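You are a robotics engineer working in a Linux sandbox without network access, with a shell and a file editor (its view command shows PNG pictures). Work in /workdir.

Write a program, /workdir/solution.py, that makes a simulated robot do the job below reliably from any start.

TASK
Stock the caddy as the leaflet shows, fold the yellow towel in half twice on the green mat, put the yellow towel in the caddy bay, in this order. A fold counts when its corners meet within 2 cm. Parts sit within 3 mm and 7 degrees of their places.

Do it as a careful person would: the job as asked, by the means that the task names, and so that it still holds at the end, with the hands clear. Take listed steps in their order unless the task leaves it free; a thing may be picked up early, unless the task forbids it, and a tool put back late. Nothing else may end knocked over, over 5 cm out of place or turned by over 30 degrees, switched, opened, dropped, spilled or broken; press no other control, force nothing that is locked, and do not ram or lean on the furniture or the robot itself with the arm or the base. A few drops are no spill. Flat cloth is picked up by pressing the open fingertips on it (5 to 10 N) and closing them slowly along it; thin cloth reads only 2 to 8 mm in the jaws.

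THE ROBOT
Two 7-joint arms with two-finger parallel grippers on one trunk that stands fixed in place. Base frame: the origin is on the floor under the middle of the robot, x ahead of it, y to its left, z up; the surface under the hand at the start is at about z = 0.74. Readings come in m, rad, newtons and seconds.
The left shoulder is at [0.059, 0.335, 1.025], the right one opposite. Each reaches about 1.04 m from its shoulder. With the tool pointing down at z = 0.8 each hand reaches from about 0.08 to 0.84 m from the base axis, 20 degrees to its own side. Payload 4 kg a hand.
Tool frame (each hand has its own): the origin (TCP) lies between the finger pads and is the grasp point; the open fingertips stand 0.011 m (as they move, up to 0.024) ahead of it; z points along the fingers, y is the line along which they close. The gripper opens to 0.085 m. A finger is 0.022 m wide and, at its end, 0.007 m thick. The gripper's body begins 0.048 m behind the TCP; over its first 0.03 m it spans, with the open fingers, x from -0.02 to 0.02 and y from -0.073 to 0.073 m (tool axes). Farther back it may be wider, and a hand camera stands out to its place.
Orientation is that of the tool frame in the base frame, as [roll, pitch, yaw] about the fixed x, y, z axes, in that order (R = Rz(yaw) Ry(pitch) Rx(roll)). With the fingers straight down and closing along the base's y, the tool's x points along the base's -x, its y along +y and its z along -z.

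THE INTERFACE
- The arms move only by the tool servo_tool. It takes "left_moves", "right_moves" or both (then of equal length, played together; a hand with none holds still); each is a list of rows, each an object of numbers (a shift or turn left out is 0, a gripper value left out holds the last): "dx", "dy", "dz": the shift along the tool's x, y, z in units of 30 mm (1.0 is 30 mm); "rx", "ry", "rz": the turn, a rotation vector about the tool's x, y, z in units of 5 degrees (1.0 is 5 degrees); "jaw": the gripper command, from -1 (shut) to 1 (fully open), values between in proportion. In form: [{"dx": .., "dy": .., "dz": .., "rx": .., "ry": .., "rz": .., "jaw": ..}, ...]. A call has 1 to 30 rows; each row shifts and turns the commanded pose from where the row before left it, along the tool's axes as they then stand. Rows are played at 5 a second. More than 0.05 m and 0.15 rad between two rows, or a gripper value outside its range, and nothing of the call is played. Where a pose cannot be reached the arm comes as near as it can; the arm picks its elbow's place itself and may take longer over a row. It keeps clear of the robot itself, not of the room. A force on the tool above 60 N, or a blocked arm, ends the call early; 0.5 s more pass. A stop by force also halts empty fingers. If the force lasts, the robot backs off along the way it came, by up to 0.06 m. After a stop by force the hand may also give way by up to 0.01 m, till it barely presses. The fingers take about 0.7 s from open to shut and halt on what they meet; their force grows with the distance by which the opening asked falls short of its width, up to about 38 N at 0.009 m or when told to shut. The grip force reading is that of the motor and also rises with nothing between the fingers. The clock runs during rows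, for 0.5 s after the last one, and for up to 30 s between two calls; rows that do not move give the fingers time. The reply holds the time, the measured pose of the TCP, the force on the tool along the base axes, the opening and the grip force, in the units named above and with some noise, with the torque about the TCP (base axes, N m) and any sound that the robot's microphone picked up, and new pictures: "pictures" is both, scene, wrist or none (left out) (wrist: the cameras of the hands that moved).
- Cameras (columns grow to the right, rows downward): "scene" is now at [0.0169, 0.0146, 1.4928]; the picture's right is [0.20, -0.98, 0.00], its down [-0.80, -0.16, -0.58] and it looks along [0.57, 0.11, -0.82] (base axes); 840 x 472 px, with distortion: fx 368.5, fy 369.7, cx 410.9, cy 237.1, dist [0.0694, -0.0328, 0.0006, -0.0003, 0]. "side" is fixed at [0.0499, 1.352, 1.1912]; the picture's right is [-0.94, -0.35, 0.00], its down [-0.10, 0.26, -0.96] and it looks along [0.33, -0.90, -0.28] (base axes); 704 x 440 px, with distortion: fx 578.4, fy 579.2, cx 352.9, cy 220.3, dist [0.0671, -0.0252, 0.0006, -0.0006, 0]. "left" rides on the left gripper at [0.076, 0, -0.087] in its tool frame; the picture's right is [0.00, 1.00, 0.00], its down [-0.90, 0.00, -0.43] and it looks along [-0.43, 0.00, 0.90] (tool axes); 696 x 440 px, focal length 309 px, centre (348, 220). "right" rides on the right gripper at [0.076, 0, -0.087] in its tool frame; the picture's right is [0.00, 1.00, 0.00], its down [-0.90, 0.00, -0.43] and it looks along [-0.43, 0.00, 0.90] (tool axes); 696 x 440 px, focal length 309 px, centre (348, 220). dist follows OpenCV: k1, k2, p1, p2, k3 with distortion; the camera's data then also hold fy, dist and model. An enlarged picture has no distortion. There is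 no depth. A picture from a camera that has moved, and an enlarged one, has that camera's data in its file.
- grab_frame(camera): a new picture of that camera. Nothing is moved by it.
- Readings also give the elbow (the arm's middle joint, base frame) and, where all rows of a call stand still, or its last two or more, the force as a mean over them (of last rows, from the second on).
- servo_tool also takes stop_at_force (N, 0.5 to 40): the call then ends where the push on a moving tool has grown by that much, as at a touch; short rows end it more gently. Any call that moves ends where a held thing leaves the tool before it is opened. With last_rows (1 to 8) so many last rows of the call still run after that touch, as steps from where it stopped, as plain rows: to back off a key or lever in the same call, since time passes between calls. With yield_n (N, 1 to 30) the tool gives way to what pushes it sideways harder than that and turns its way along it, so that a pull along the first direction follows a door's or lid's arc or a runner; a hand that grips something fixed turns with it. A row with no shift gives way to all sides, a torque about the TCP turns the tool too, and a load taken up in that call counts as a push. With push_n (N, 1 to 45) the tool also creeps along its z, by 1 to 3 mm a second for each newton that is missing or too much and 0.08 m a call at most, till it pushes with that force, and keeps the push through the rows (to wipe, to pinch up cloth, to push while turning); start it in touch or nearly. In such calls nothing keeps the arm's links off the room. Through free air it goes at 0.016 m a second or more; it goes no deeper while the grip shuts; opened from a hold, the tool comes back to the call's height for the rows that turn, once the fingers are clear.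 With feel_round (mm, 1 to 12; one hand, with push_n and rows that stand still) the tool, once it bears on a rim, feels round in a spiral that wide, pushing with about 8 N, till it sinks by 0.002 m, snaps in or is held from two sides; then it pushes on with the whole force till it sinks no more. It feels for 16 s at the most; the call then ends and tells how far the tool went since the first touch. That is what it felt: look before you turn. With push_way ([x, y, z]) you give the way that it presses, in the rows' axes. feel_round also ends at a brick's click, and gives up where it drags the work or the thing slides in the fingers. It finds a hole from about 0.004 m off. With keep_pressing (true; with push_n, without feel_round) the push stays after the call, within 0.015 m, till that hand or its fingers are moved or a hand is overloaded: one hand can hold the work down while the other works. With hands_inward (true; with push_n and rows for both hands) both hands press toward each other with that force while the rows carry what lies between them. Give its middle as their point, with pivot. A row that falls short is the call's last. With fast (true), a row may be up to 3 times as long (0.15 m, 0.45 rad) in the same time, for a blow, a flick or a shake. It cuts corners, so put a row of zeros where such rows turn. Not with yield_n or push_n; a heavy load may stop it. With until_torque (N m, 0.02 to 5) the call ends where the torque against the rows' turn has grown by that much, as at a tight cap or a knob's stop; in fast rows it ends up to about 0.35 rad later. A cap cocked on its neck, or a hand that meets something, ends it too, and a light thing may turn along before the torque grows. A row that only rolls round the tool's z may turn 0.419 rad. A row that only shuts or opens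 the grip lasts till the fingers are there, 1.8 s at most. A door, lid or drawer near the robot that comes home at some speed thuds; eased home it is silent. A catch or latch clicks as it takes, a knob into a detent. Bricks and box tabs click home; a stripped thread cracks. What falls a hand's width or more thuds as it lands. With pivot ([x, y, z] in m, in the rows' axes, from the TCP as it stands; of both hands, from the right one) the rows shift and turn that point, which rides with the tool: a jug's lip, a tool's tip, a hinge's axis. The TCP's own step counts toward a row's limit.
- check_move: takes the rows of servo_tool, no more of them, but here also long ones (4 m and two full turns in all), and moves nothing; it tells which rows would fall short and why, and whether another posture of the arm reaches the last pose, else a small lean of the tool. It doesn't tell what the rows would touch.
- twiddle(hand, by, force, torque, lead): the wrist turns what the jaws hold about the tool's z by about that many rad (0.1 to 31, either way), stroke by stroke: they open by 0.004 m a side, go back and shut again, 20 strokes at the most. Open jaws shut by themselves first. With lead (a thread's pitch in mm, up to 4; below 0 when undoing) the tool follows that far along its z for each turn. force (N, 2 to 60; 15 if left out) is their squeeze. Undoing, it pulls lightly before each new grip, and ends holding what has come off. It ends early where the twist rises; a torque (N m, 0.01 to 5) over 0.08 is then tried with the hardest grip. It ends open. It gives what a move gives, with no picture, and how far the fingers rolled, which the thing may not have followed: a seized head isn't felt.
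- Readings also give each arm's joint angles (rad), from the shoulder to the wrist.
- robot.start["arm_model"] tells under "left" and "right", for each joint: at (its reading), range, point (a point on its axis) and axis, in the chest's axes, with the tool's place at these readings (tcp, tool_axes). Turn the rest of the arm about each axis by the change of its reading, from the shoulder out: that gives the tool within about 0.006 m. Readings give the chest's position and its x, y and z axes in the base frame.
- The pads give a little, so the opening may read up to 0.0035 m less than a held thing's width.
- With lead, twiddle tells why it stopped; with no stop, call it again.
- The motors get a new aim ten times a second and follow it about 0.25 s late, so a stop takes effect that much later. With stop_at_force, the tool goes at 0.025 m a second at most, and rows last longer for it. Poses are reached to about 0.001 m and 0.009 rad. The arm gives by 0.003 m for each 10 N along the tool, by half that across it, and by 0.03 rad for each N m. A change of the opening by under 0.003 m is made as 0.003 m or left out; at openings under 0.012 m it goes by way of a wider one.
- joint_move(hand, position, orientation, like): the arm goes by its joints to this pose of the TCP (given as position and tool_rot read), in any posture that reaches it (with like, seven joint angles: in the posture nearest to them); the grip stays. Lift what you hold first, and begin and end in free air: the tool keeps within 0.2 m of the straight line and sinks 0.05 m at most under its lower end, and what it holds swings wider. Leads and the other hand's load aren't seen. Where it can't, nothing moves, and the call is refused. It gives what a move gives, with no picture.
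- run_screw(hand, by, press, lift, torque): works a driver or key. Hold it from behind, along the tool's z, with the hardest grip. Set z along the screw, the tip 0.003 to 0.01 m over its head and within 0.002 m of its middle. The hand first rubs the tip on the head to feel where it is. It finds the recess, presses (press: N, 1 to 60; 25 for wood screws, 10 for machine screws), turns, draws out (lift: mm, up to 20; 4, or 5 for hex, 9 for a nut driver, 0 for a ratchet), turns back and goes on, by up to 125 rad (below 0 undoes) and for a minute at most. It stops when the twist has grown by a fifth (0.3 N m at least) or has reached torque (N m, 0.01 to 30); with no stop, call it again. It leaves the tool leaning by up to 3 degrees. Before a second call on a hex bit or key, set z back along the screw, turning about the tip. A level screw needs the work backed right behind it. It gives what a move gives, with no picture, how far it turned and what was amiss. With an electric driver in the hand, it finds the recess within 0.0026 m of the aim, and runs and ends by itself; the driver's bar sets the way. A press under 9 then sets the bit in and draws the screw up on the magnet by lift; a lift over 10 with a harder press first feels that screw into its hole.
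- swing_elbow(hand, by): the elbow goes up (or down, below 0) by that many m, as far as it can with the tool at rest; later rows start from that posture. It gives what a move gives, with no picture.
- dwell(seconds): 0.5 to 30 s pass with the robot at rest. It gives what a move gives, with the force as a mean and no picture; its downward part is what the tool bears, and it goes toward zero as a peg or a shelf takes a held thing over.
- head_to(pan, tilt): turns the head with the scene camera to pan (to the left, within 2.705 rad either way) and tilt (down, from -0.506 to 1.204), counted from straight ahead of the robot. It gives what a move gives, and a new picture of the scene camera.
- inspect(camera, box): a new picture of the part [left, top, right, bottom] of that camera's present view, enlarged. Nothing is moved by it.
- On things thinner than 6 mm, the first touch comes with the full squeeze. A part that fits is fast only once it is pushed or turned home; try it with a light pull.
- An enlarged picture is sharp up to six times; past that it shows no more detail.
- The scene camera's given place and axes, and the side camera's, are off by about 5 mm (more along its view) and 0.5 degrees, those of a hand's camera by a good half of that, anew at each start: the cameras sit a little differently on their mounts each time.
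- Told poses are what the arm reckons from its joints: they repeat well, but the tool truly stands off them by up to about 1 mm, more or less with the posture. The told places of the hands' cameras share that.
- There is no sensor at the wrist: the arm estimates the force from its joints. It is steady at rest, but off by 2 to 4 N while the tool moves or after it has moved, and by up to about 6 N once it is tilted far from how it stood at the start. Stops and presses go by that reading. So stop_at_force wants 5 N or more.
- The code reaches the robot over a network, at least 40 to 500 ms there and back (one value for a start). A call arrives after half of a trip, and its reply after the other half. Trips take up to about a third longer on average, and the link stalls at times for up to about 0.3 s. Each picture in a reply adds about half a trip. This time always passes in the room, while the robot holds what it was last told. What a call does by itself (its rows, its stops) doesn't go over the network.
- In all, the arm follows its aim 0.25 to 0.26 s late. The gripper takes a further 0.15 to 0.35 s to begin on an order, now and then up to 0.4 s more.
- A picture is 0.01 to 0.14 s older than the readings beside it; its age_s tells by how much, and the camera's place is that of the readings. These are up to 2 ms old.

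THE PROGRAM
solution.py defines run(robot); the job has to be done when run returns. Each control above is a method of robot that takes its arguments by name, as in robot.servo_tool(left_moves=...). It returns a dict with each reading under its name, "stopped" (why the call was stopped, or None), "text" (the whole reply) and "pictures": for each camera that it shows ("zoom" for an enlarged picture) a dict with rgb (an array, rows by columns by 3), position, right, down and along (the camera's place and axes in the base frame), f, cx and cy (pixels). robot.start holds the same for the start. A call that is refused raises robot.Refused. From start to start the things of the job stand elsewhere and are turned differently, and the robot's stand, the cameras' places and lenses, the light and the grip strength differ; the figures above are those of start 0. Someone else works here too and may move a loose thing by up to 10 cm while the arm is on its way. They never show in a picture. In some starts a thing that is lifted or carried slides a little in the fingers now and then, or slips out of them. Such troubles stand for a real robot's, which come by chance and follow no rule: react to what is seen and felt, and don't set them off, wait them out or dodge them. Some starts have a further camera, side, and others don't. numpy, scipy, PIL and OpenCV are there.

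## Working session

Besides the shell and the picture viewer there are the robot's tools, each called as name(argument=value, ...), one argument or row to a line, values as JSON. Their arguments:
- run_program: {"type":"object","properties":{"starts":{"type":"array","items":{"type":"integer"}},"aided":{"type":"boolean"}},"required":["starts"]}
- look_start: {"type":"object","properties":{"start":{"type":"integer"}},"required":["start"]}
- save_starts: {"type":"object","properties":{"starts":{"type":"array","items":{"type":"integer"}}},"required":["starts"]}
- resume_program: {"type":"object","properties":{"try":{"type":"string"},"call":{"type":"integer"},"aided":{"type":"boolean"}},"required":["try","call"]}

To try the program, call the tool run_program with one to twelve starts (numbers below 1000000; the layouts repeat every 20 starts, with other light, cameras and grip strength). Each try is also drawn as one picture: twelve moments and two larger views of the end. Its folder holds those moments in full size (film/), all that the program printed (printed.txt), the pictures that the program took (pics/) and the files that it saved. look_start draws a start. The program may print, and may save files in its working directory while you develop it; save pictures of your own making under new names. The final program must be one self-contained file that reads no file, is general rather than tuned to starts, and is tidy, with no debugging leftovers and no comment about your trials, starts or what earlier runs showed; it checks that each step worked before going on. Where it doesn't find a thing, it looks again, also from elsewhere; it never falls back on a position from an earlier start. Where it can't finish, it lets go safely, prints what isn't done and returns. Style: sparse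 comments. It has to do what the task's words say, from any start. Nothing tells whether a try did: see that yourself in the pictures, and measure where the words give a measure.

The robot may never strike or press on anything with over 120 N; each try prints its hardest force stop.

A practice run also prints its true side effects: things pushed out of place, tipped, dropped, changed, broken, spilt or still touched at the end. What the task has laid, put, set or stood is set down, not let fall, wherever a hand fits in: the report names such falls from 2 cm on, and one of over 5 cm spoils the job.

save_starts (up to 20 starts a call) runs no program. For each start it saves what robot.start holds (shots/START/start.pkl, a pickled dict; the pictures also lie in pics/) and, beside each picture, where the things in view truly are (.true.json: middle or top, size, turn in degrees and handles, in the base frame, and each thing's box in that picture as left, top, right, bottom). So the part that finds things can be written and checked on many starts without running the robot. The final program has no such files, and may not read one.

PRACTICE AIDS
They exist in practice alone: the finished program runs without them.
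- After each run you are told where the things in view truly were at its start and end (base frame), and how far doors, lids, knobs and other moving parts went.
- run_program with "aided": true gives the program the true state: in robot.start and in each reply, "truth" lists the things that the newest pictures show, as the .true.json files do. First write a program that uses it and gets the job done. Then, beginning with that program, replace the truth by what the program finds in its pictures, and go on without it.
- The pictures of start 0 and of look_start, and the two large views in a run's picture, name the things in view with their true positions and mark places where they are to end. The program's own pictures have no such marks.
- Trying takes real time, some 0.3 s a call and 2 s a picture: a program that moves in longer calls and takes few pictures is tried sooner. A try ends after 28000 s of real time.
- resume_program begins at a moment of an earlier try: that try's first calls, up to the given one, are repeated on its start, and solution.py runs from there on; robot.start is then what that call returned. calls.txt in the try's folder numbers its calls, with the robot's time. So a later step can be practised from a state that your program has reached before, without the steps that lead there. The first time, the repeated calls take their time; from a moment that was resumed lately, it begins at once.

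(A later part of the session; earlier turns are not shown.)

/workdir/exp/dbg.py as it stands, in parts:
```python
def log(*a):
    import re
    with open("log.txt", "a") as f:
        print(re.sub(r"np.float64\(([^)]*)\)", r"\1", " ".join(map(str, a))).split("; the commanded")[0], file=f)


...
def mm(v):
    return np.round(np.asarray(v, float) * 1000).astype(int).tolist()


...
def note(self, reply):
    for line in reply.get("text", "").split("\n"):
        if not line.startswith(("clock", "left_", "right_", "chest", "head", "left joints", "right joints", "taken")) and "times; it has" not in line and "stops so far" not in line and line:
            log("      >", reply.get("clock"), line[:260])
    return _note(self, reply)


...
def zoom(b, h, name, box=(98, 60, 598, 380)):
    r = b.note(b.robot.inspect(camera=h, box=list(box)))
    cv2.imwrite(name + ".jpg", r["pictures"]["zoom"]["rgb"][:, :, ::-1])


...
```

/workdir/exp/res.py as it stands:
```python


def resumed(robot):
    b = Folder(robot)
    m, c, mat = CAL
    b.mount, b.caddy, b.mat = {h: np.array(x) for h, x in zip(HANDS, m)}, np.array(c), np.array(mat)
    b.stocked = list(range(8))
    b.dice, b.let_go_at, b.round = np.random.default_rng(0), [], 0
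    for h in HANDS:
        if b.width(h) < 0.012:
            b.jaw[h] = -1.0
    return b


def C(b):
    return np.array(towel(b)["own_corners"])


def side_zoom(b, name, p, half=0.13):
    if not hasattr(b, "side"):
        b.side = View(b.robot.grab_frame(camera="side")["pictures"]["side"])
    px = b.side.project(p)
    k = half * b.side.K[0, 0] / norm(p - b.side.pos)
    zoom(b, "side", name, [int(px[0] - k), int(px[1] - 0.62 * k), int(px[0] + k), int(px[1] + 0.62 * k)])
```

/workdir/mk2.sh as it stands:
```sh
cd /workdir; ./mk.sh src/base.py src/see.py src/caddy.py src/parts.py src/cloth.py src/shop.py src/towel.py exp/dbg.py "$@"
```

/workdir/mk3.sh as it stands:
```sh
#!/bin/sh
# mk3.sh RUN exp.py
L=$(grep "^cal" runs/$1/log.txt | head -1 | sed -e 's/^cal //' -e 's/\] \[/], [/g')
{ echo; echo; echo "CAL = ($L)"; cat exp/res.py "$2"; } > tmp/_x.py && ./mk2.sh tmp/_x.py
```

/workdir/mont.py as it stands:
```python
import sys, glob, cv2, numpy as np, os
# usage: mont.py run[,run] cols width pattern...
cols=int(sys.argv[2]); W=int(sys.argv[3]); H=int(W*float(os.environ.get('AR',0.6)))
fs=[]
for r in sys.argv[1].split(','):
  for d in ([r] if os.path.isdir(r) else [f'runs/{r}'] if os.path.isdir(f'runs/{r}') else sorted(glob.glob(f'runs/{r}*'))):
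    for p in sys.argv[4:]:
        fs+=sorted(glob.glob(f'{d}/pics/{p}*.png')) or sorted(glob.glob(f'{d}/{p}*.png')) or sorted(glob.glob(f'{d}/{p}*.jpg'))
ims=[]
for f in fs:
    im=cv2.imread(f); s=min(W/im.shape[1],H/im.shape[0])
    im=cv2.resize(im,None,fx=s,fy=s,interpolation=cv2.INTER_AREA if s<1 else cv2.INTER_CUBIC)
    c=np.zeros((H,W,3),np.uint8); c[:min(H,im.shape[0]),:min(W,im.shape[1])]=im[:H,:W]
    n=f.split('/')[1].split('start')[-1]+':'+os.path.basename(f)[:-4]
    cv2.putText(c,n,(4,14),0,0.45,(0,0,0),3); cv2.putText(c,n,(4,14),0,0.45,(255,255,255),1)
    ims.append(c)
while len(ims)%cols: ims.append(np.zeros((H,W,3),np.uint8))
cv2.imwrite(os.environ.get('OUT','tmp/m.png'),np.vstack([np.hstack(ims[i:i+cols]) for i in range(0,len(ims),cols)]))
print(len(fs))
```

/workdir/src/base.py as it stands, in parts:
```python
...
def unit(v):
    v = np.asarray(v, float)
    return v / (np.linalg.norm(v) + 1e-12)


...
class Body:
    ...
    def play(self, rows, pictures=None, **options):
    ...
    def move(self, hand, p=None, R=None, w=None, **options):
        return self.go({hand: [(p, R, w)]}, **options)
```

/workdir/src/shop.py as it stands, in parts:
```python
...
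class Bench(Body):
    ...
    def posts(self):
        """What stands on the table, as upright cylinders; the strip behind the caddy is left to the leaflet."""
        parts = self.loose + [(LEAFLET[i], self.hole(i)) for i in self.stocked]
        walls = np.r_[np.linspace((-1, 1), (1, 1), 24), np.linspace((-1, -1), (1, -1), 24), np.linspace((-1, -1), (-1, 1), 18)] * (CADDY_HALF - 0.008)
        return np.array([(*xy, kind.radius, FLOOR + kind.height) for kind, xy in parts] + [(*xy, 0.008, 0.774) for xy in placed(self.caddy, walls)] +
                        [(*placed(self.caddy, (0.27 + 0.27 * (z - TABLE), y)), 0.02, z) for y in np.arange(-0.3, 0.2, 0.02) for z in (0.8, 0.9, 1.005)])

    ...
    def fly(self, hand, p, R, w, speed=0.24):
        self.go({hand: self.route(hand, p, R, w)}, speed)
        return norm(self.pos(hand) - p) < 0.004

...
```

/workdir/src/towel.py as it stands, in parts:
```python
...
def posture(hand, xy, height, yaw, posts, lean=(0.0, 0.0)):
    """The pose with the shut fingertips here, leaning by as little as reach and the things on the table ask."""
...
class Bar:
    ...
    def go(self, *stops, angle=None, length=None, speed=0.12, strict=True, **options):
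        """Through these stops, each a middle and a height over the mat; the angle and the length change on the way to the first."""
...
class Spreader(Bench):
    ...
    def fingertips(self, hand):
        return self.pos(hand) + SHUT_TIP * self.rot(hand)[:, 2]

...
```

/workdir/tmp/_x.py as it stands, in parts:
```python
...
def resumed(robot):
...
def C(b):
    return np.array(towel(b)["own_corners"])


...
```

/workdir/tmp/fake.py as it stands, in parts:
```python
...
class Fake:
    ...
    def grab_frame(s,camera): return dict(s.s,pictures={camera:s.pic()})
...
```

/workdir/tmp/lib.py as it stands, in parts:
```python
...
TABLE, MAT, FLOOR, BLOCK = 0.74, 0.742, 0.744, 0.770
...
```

View /workdir/tmp/m.png

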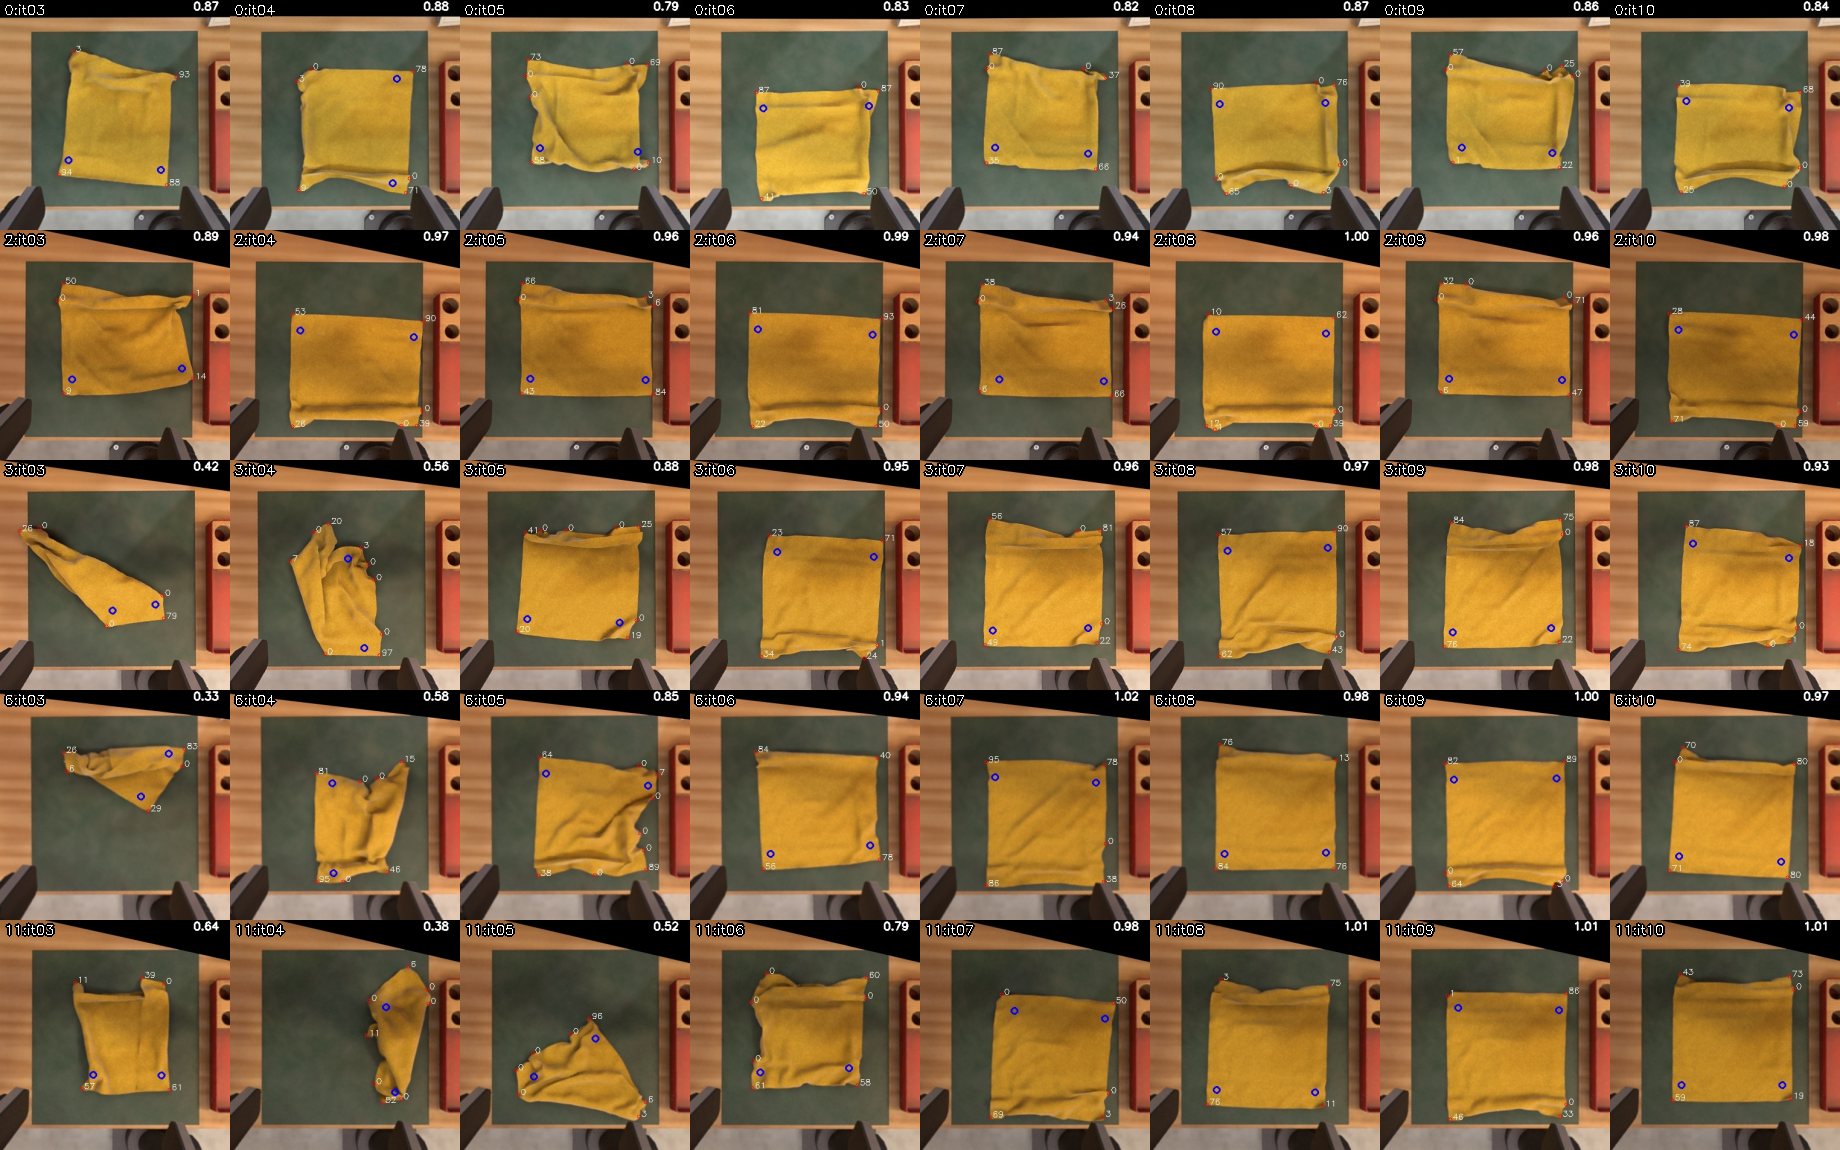

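```bash
cd /workdir && cat > exp/q1.py <<'E'


def tr(b, tag, box=(248, 150, 448, 290)):
    b.n = getattr(b, "n", 0) + 1
    zoom(b, "left", "t%02d" % b.n, box)
    b.note(b.robot.grab_frame(camera="scene"))
    log(b.n, tag, mm(b.fingertips("left") - [0, 0, MAT]), (1000 * (C(b) - [0, 0, MAT])).round().astype(int).tolist())


def run(robot):
    b = resumed(robot)
    b.note(robot.grab_frame(camera="scene"))
    c = C(b)[0]
    out = unit(c[:2] - C(b)[:, :2].mean(0))
    yaw = np.pi / 2 + 0.0
    b.fly("left", *posture("left", c[:2] - 0.006 * out, 0.05, np.pi, b.posts()), 0.0)
    b.move("left", w=0.0)
    tr(b, "over")
    for force, wait, inset in ((8, 0, 0.006), (35, 0, 0.006), (35, 25, 0.006), (35, 5, 0.016), (35, 5, 0.0)):
        xy = c[:2] - inset * out
        b.go({"left": [posture("left", xy - 0.008 * out, 0.022, np.pi, b.posts()), posture("left", xy, 0.005, np.pi, b.posts())]}, speed=0.04)
        b.play({"left": [{"jaw": -1}] * 8}, push_n=force, keep_pressing=True)
        if wait:
            b.note(robot.dwell(seconds=wait))
        tr(b, "press %s %s %s F %s" % (force, wait, inset, b.force("left")), (248, 230, 448, 370))
        b.go({"left": [posture("left", xy, 0.05, np.pi, b.posts())]}, speed=0.04)
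        tr(b, "off")
    b.note(robot.dwell(seconds=30))
    tr(b, "later")
E
./mk3.sh 055_start6 exp/q1.py
```

```text
(no output)
```

resume_program(
  try="055_start6",
  call=46,
  aided=true,
)

```text
start 6: the program ran to its end; ended at 204 s after 46 calls; force stops 0; side effects: none; picture: runs/061_start6/film.png
truly, at the start (base frame, m): mix oil bottle middle [0.484, -0.225, 0.789], turned 4.0 degrees; mix oil bottle middle [0.43, -0.312, 0.789], turned -73.0 degrees; fuel stabilizer bottle middle [0.51, -0.312, 0.796], turned -76.0 degrees; grease jar middle [0.656, -0.226, 0.769], turned 61.0 degrees; plug socket middle [0.626, -0.304, 0.771], turned 137.0 degrees; long spark plug middle [0.36, -0.232, 0.787], turned 0.0 degrees; long spark plug middle [0.36, -0.28, 0.787], turned 0.0 degrees; tire gauge middle [0.36, -0.328, 0.808], turned 0.0 degrees; yellow towel middle [0.538, 0.258, 0.764], its own corners [[0.508, 0.277, 0.743], [0.517, 0.155, 0.777], [0.472, 0.218, 0.779], [0.624, 0.315, 0.743]], 24% lying open; green mat top [0.5, 0.285, 0.742], turned -90.0 degrees; caddy bay top [0.419, -0.06, 0.744], turned -90.0 degrees; tractor caddy middle [0.475, -0.06, 0.757], turned -90.0 degrees
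truly, at the end (base frame, m): mix oil bottle middle [0.484, -0.225, 0.789], turned 4.0 degrees; mix oil bottle middle [0.43, -0.312, 0.789], turned -73.0 degrees; fuel stabilizer bottle middle [0.51, -0.312, 0.796], turned -76.0 degrees; grease jar middle [0.656, -0.226, 0.769], turned 61.0 degrees; plug socket middle [0.626, -0.304, 0.771], turned 137.0 degrees; long spark plug middle [0.36, -0.232, 0.787], turned 0.0 degrees; long spark plug middle [0.36, -0.28, 0.787], turned 0.0 degrees; tire gauge middle [0.36, -0.328, 0.808], turned 0.0 degrees; yellow towel middle [0.491, 0.276, 0.743], its own corners [[0.639, 0.126, 0.755], [0.655, 0.414, 0.743], [0.338, 0.432, 0.743], [0.325, 0.135, 0.747]], 98% lying open; green mat top [0.5, 0.285, 0.742], turned -90.0 degrees; caddy bay top [0.419, -0.06, 0.744], turned -90.0 degrees; tractor caddy middle [0.475, -0.06, 0.757], turned -90.0 degrees; leaflet middle [0.829, -0.175, 0.873], turned -82.0 degrees
```

```bash
cd /workdir; cat runs/061*/log.txt | cut -c1-220; tail -5 runs/061*/printed.txt; AR=0.7 python3 mont.py 061 6 320 t
```

```text
1 over [627, 134, 50] [[632, 130, 12], [655, 414, 1], [338, 432, 1], [325, 135, 5]]
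2 press 8 0 0.006 F [-3.6  3.6  8.6] [628, 134, 3] [[627, 132, 1], [655, 414, 1], [338, 432, 1], [325, 135, 5]]
3 off [627, 135, 45] [[631, 130, 11], [655, 414, 1], [338, 432, 1], [325, 135, 5]]
4 press 35 0 0.006 F [-11.9   6.8  35.3] [629, 134, 2] [[625, 133, 1], [655, 414, 1], [338, 432, 1], [325, 135, 5]]
5 off [628, 134, 28] [[630, 132, 13], [655, 414, 1], [338, 432, 1], [325, 135, 5]]
6 press 35 25 0.006 F [-13.1   6.7  34.6] [629, 134, 2] [[632, 124, 1], [655, 414, 1], [338, 432, 1], [325, 135, 5]]
7 off [627, 135, 28] [[636, 127, 12], [655, 414, 1], [338, 432, 1], [325, 135, 5]]
8 press 35 5 0.016 F [-14.6   8.2  34.5] [621, 141, 2] [[637, 127, 12], [655, 414, 1], [338, 432, 1], [325, 135, 5]]
9 off [621, 141, 28] [[637, 127, 12], [655, 414, 1], [338, 432, 1], [325, 135, 5]]
10 press 35 5 0.0 F [-14.6   7.1  35.6] [633, 130, 2] [[641, 120, 0], [655, 414, 1], [338, 432, 1], [325, 135, 5]]
11 off [632, 131, 26] [[639, 126, 13], [655, 414, 1], [338, 432, 1], [325, 135, 5]]
12 later [632, 131, 26] [[639, 126, 13], [655, 414, 1], [338, 432, 1], [325, 135, 5]]
12
```

View /workdir/tmp/m.png

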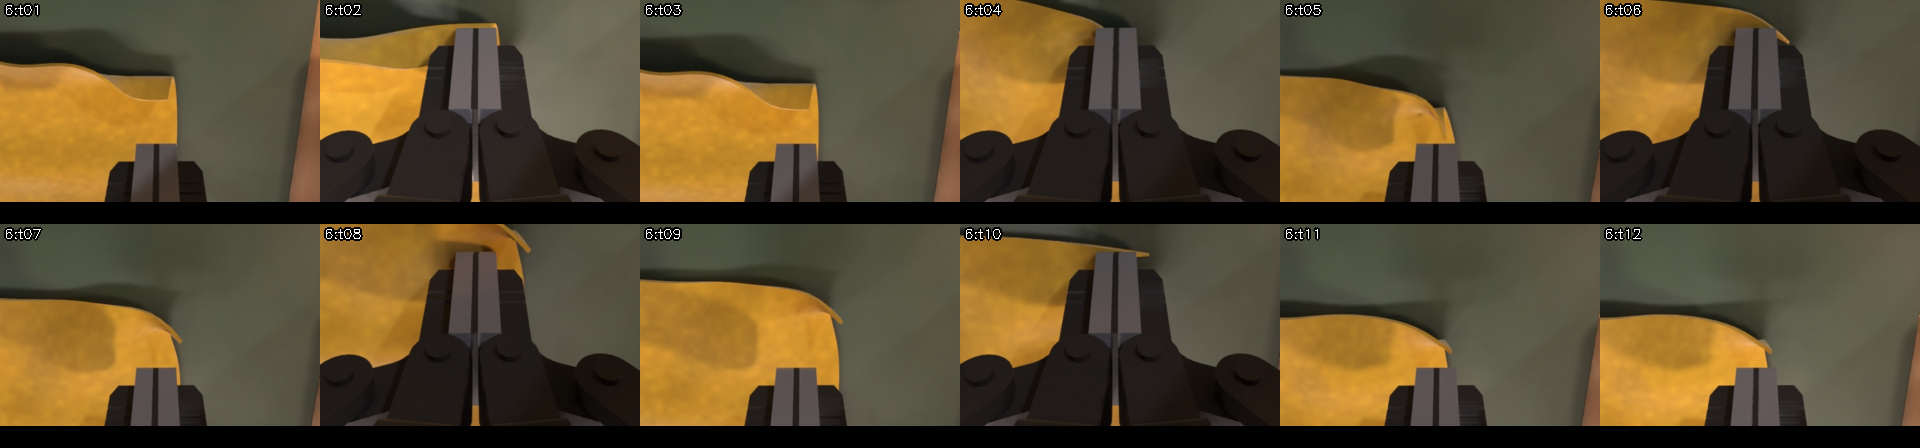

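```bash
cd /workdir && ls && ls src exp && wc -l src/* && cat src/base.py src/see.py
```

```text
__pycache__
crop.py
exp
grid.py
mk.sh
mk2.sh
mk3.sh
mont.py
pics
runs
sheet.py
shots
sm.sh
solution.py
src
start0
tmp
var.sh
exp:
carry.py
dbg.py
e1.py
e10.py
e11.py
e12.py
e2.py
e3.py
e4.py
e5.py
e6.py
e7.py
e9.py
i1.py
i2.py
i3.py
i4.py
i5.py
p1.py
p2.py
prim.py
q1.py
r1.py
r2.py
r3.py
res.py
s1.py
t10.py
t11.py
t5.py
t8.py
t9.py
u1.py
u2.py
u3.py
u4.py
u5.py
u6.py
u7.py
u8.py
u9.py
v1.py
v2.py
v3.py
v4.py
v5.py
v6.py
v7.py
v8.py
w1.py
w2.py
w3.py

src:
base.py
caddy.py
cloth.py
parts.py
see.py
shop.py
towel.py
towel_v054.py.bak
towel_v055.py.bak
towel_v058.py.bak
   263 src/base.py
    98 src/caddy.py
   127 src/cloth.py
   123 src/parts.py
    54 src/see.py
   222 src/shop.py
   469 src/towel.py
   487 src/towel_v054.py.bak
   476 src/towel_v055.py.bak
   471 src/towel_v058.py.bak
  2790 total
import copy
import functools
import itertools

import cv2
import numpy as np
from scipy import ndimage
from scipy.optimize import least_squares
from scipy.spatial.transform import Rotation as Rot

HANDS = ("left", "right")
DOWN = np.diag([-1.0, 1.0, -1.0])
MAX_OPEN = 0.085
UP = np.array([0.0, 0.0, 1.0])
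SHOULDER = {"left": np.array([0.059, 0.335, 1.025]), "right": np.array([0.059, -0.335, 1.025])}
ROLL_SIGN = {"left": -1, "right": 1}
UPPER_ARM, FOREARM, WRIST_TO_TCP = 0.421, 0.314, 0.31


def unit(v):
    v = np.asarray(v, float)
    return v / (np.linalg.norm(v) + 1e-12)


def norm(v):
    return float(np.linalg.norm(v))


def wrap(a):
    return (a + np.pi) % (2 * np.pi) - np.pi


def heading(a):
    return np.array([np.cos(a), np.sin(a)])


def bearing(v):
    return float(np.arctan2(v[1], v[0]))


def at(xy, z):
    return np.array([xy[0], xy[1], z], float)


def turn(axis, angle):
    return Rot.from_rotvec(unit(axis) * angle).as_matrix()


def down(yaw, lean=(0.0, 0.0)):
    """Fingers down, leaning toward the level vector lean by its length; at yaw 0 the camera is on the robot's side."""
    return Rot.from_rotvec([lean[1], -lean[0], 0.0]).as_matrix() @ turn(UP, yaw) @ DOWN


def yaw_lean(R):
    lean = unit(R[:2, 2]) * np.arccos(np.clip(-R[2, 2], -1, 1))
    upright = Rot.from_rotvec([lean[1], -lean[0], 0.0]).as_matrix().T @ R
    return float(np.arctan2(-upright[0, 1], upright[1, 1])), lean


def outward(hand, p):
    return bearing(np.asarray(p)[:2] - SHOULDER[hand][:2])


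def elbow_and_wrist(hand, p, R):
    wrist = p - WRIST_TO_TCP * R[:, 2]
    v = wrist - SHOULDER[hand]
    d = norm(v)
    slope = np.arcsin(v[2] / d) + np.arccos(np.clip((d * d + UPPER_ARM ** 2 - FOREARM ** 2) / (2 * d * UPPER_ARM), -1, 1))
    return SHOULDER[hand] + UPPER_ARM * at(unit(v[:2]) * np.cos(slope), np.sin(slope)), wrist


def in_reach(hand, p, R, margin=0.03):
    elbow, wrist = elbow_and_wrist(hand, p, R)
    return 0.27 < norm(wrist - SHOULDER[hand]) < UPPER_ARM + FOREARM - margin and unit(wrist - elbow) @ R[:, 2] > np.cos(1.9)


def arm_balls(hand, p, R):
    elbow, wrist = elbow_and_wrist(hand, p, R)
    return np.c_[np.r_[np.linspace(SHOULDER[hand], elbow, 6), np.linspace(elbow, wrist, 5)], np.linspace(0.1, 0.06, 11)]


def reaching(hand, p, yaw, lean=(0.0, 0.0)):
    """This orientation, leaning outward or inward by as much as it takes to reach p."""
    for extra in sorted(np.arange(-1.2, 1.2, 0.04), key=abs):
        R = down(yaw, np.asarray(lean) + extra * heading(outward(hand, p)))
        if in_reach(hand, np.asarray(p, float), R):
            return R
    return down(yaw, lean)


def tip(w):
    """How far the fingertips stand ahead of the TCP at this opening."""
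    return 0.011 + 0.055 * (np.sqrt(1 - ((w / 2 - 0.005) / 0.057) ** 2) - 0.753)


def hand_balls(p, R, w):
    """Fingers, gripper, cameras and wrist as rows of centre and radius; the fingers come first."""
    balls = [(0, s * (w / 2 + 0.004), z, 0.012) for z in (0.005, -0.012) for s in (-1, 1)]
    for s in (-1, 1):
        balls += [(0, s * (w / 2 + 0.008), -0.03, 0.017), (0, s * (w / 4 + 0.034), -0.06, 0.02), (0.055, s * 0.028, -0.152, 0.025)]
    balls += [(0, 0, -0.09, 0.04), (0, 0, -0.13, 0.042), (0, 0, -0.18, 0.042), (0, 0, -0.24, 0.055), (0, 0, -0.31, 0.07)]
    balls = np.array(balls + [(0.076, 0, -0.1, 0.02)])
    return np.c_[p + balls[:, :3] @ R.T, balls[:, 3]]


def gap_to_posts(balls, posts):
    """The least distance to upright cylinders given as rows of x, y, radius, top."""
    if not len(posts):
        return 1.0
    posts = np.asarray(posts, float)
    aside = np.linalg.norm(balls[:, None, :2] - posts[:, :2], axis=-1) - posts[:, 2]
    above = balls[:, None, 2] - posts[:, 3]
    return float((np.hypot(np.maximum(aside, 0), np.maximum(above, 0)) - balls[:, None, 3]).min())


def gap_between(a, b):
    return float((np.linalg.norm(a[:, None, :3] - b[:, :3], axis=-1) - a[:, None, 3] - b[:, 3]).min())


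def roll(hand, p, yaw):
    """The last joint's turn from its natural place; its stops lie near half a turn either way."""
    return wrap(yaw - outward(hand, p) - np.pi)


def unwound(hand, p, R):
    """A pose as position, yaw and lean, with the yaw counted so that the last joint never has to pass its stop."""
    yaw, lean = yaw_lean(R)
    return np.r_[p, outward(hand, p) + (yaw - outward(hand, p)) % (2 * np.pi), lean]


def eye_pose(hand, target, yaw, distance, ahead=0.03):
    """A pose within reach from which the hand's camera has the target in view."""
    for lean in sorted(np.arange(-0.8, 1.2, 0.04), key=abs):
        R = down(yaw, lean * heading(outward(hand, target)))
        p = target - R @ [ahead, 0, distance]
        if in_reach(hand, p, R):
            break
    return p, R


class View:
    """A picture with its camera."""

    def __init__(self, pic):
        self.rgb = np.ascontiguousarray(pic["rgb"])
        self.pos = np.array(pic["position"], float)
        u, _, vt = np.linalg.svd(np.array([pic["right"], pic["down"], pic["along"]], float).T)
        self.R = u @ vt
        self.K = np.array([[pic["f"], 0, pic["cx"]], [0, pic.get("fy", pic["f"]), pic["cy"]], [0, 0, 1]], float)
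        self.dist = np.array(pic.get("dist", np.zeros(5)), float)

    def corrected(self, error):
        view = copy.copy(self)
        view.pos, view.R = self.pos + self.R @ error[:3], self.R @ Rot.from_rotvec(error[3:]).as_matrix()
        return view

    def project(self, points):
        c = (np.asarray(points, float) - self.pos) @ self.R
        z = np.maximum(c[..., 2], 1e-3)
        x, y = c[..., 0] / z, c[..., 1] / z
        if self.dist.any():
            k1, k2, p1, p2, k3 = self.dist
            r2 = x * x + y * y
            q = np.minimum(r2, 2.5)
            s = 1 + q * (k1 + q * (k2 + q * k3))
            x, y = x * s + 2 * p1 * x * y + p2 * (r2 + 2 * x * x), y * s + p1 * (r2 + 2 * y * y) + 2 * p2 * x * y
        return np.stack([self.K[0, 0] * x + self.K[0, 2], self.K[1, 1] * y + self.K[1, 2]], -1)

    def rays(self, pixels):
        px = np.asarray(pixels, float)
        n = cv2.undistortPoints(px.reshape(-1, 1, 2), self.K, self.dist).reshape(-1, 2)
        d = np.c_[n, np.ones(len(n))] @ self.R.T
        return (d / np.linalg.norm(d, axis=1, keepdims=True)).reshape(px.shape[:-1] + (3,))

    def on_level(self, pixels, z):
        d = self.rays(pixels)
        return self.pos + d * ((z - self.pos[2]) / d[..., 2:3])

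    def sample(self, points, image=None):
        px = self.project(points).astype(np.float32)
        return cv2.remap(self.rgb if image is None else image, px[..., 0], px[..., 1], cv2.INTER_LINEAR)


class Body:
    """The robot with its last readings."""

    def __init__(self, robot):
        self.robot = robot
        self.state = {}
        self.note(robot.start)
        self.jaw = {h: 2 * min(self.width(h), MAX_OPEN) / MAX_OPEN - 1 for h in HANDS}

    def note(self, reply):
        self.state.update(reply)
        return reply

    def pos(self, hand):
        return np.array(self.state[hand + "_position"], float)

    def rot(self, hand):
        return Rot.from_euler("xyz", self.state[hand + "_tool_rot"]).as_matrix()

    def width(self, hand):
        return self.state[hand + "_gripper_width"]

    def force(self, hand):
        return np.array(self.state[hand + "_force"], float)

    def joints(self, hand):
        return np.array(self.state[hand + "_joint angles"], float)

    def leaning(self, hand, p):
        """The pose at p with the hand turned as it is, as far as that is in reach."""
        return p, reaching(hand, p, *yaw_lean(self.rot(hand)))

    def rows(self, paths, speed=0.2, spin=0.7):
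        """Rows through each hand's waypoints (position, orientation, opening); None keeps a value."""
        now = {}
        for h in paths:
            yaw, lean = yaw_lean(self.rot(h))
            by_joint = np.pi + ROLL_SIGN[h] * self.joints(h)[6] + outward(h, self.pos(h))
            now[h] = np.r_[self.pos(h), by_joint + wrap(yaw - by_joint), lean, self.jaw[h]]
        out = {h: [] for h in paths}
        for points in zip(*paths.values()):
            goal, n = {}, 1.0
            for h, point in zip(paths, points):
                p, R, w = (tuple(point) + (None, None))[:3]
                g = goal[h] = now[h].copy()
                if p is not None:
                    g[:3] = p
                if R is not None:
                    g[:6] = unwound(h, g[:3], R)
                if w is not None:
                    g[6] = np.clip(2 * w / MAX_OPEN - 1, -1, 1)
                d = g - now[h]
                n = max(n, 5 * norm(d[:3]) / speed, 5 * (abs(d[3]) + norm(d[4:6])) / spin)
            for h in paths:
                line = np.linspace(now[h], goal[h], int(np.ceil(n - 1e-6)) + 1)
                for a, b in zip(line, line[1:]):
                    Ra, Rb = down(a[3], a[4:6]), down(b[3], b[4:6])
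                    step = np.r_[Ra.T @ (b - a)[:3] / 0.03, Rot.from_matrix(Ra.T @ Rb).as_rotvec(degrees=True) / 5, b[6]]
                    out[h].append(dict(zip(("dx", "dy", "dz", "rx", "ry", "rz", "jaw"), map(float, step))))
            now = goal
        return out

    def play(self, rows, pictures=None, **options):
        n = len(next(iter(rows.values())))
        for i in range(0, n, 30):
            call = {h + "_moves": r[i:i + 30] for h, r in rows.items()}
            if pictures and i + 30 >= n:
                call["pictures"] = pictures
            reply = self.note(self.robot.servo_tool(**call, **options))
            for h, r in rows.items():
                self.jaw[h] = r[i:i + 30][-1]["jaw"]
            if reply["stopped"]:
                break
        return reply

    def go(self, paths, speed=0.2, spin=0.7, **options):
        return self.play(self.rows(paths, speed, spin), **options)

    def move(self, hand, p=None, R=None, w=None, **options):
        return self.go({hand: [(p, R, w)]}, **options)


class Plan:
    """A level grid of points round a centre; rows run along x and columns along y."""

    def __init__(self, centre, half, step, z):
        self.n = 2 * int(half / step) + 1
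        self.step, self.z = step, z
        self.origin = np.asarray(centre[:2], float) - step * (self.n // 2)
        i, j = np.mgrid[:self.n, :self.n]
        self.points = np.dstack([self.origin[0] + step * i, self.origin[1] + step * j, np.full(i.shape, z)])

    def xy(self, cols_rows):
        return self.origin + self.step * np.asarray(cols_rows, float)[..., ::-1]

    def cell(self, xy):
        return ((np.asarray(xy, float)[..., :2] - self.origin) / self.step)[..., ::-1]

    def fill(self, polygon):
        mask = np.zeros((self.n, self.n), np.uint8)
        cv2.fillPoly(mask, [np.round(16 * self.cell(polygon)).astype(np.int32)], 1, shift=4)
        return mask > 0


def disc(r):
    return cv2.getStructuringElement(cv2.MORPH_ELLIPSE, (2 * r + 1, 2 * r + 1))


def opened(mask, r):
    return cv2.morphologyEx(mask.astype(np.uint8), cv2.MORPH_OPEN, disc(r)) > 0


def closed(mask, r):
    return cv2.morphologyEx(mask.astype(np.uint8), cv2.MORPH_CLOSE, disc(r)) > 0


def grown(mask, r):
    return (cv2.dilate if r > 0 else cv2.erode)(mask.astype(np.uint8), disc(abs(r))) > 0


def largest(mask):
    labels, n = ndimage.label(mask)
    return labels == 1 + np.argmax(np.bincount(labels.ravel())[1:]) if n else mask


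def outline(mask):
    contours = cv2.findContours(mask.astype(np.uint8), cv2.RETR_EXTERNAL, cv2.CHAIN_APPROX_NONE)[0]
    return max(contours, key=len)[:, 0].astype(float)


def chroma(rgb, blur=1.0):
    """Log ratios red over green and green over blue, and the brightness."""
    f = cv2.GaussianBlur(rgb.astype(np.float32), (0, 0), blur) + 4
    return np.log(f[..., 0] / f[..., 1]), np.log(f[..., 1] / f[..., 2]), f.mean(-1)
```

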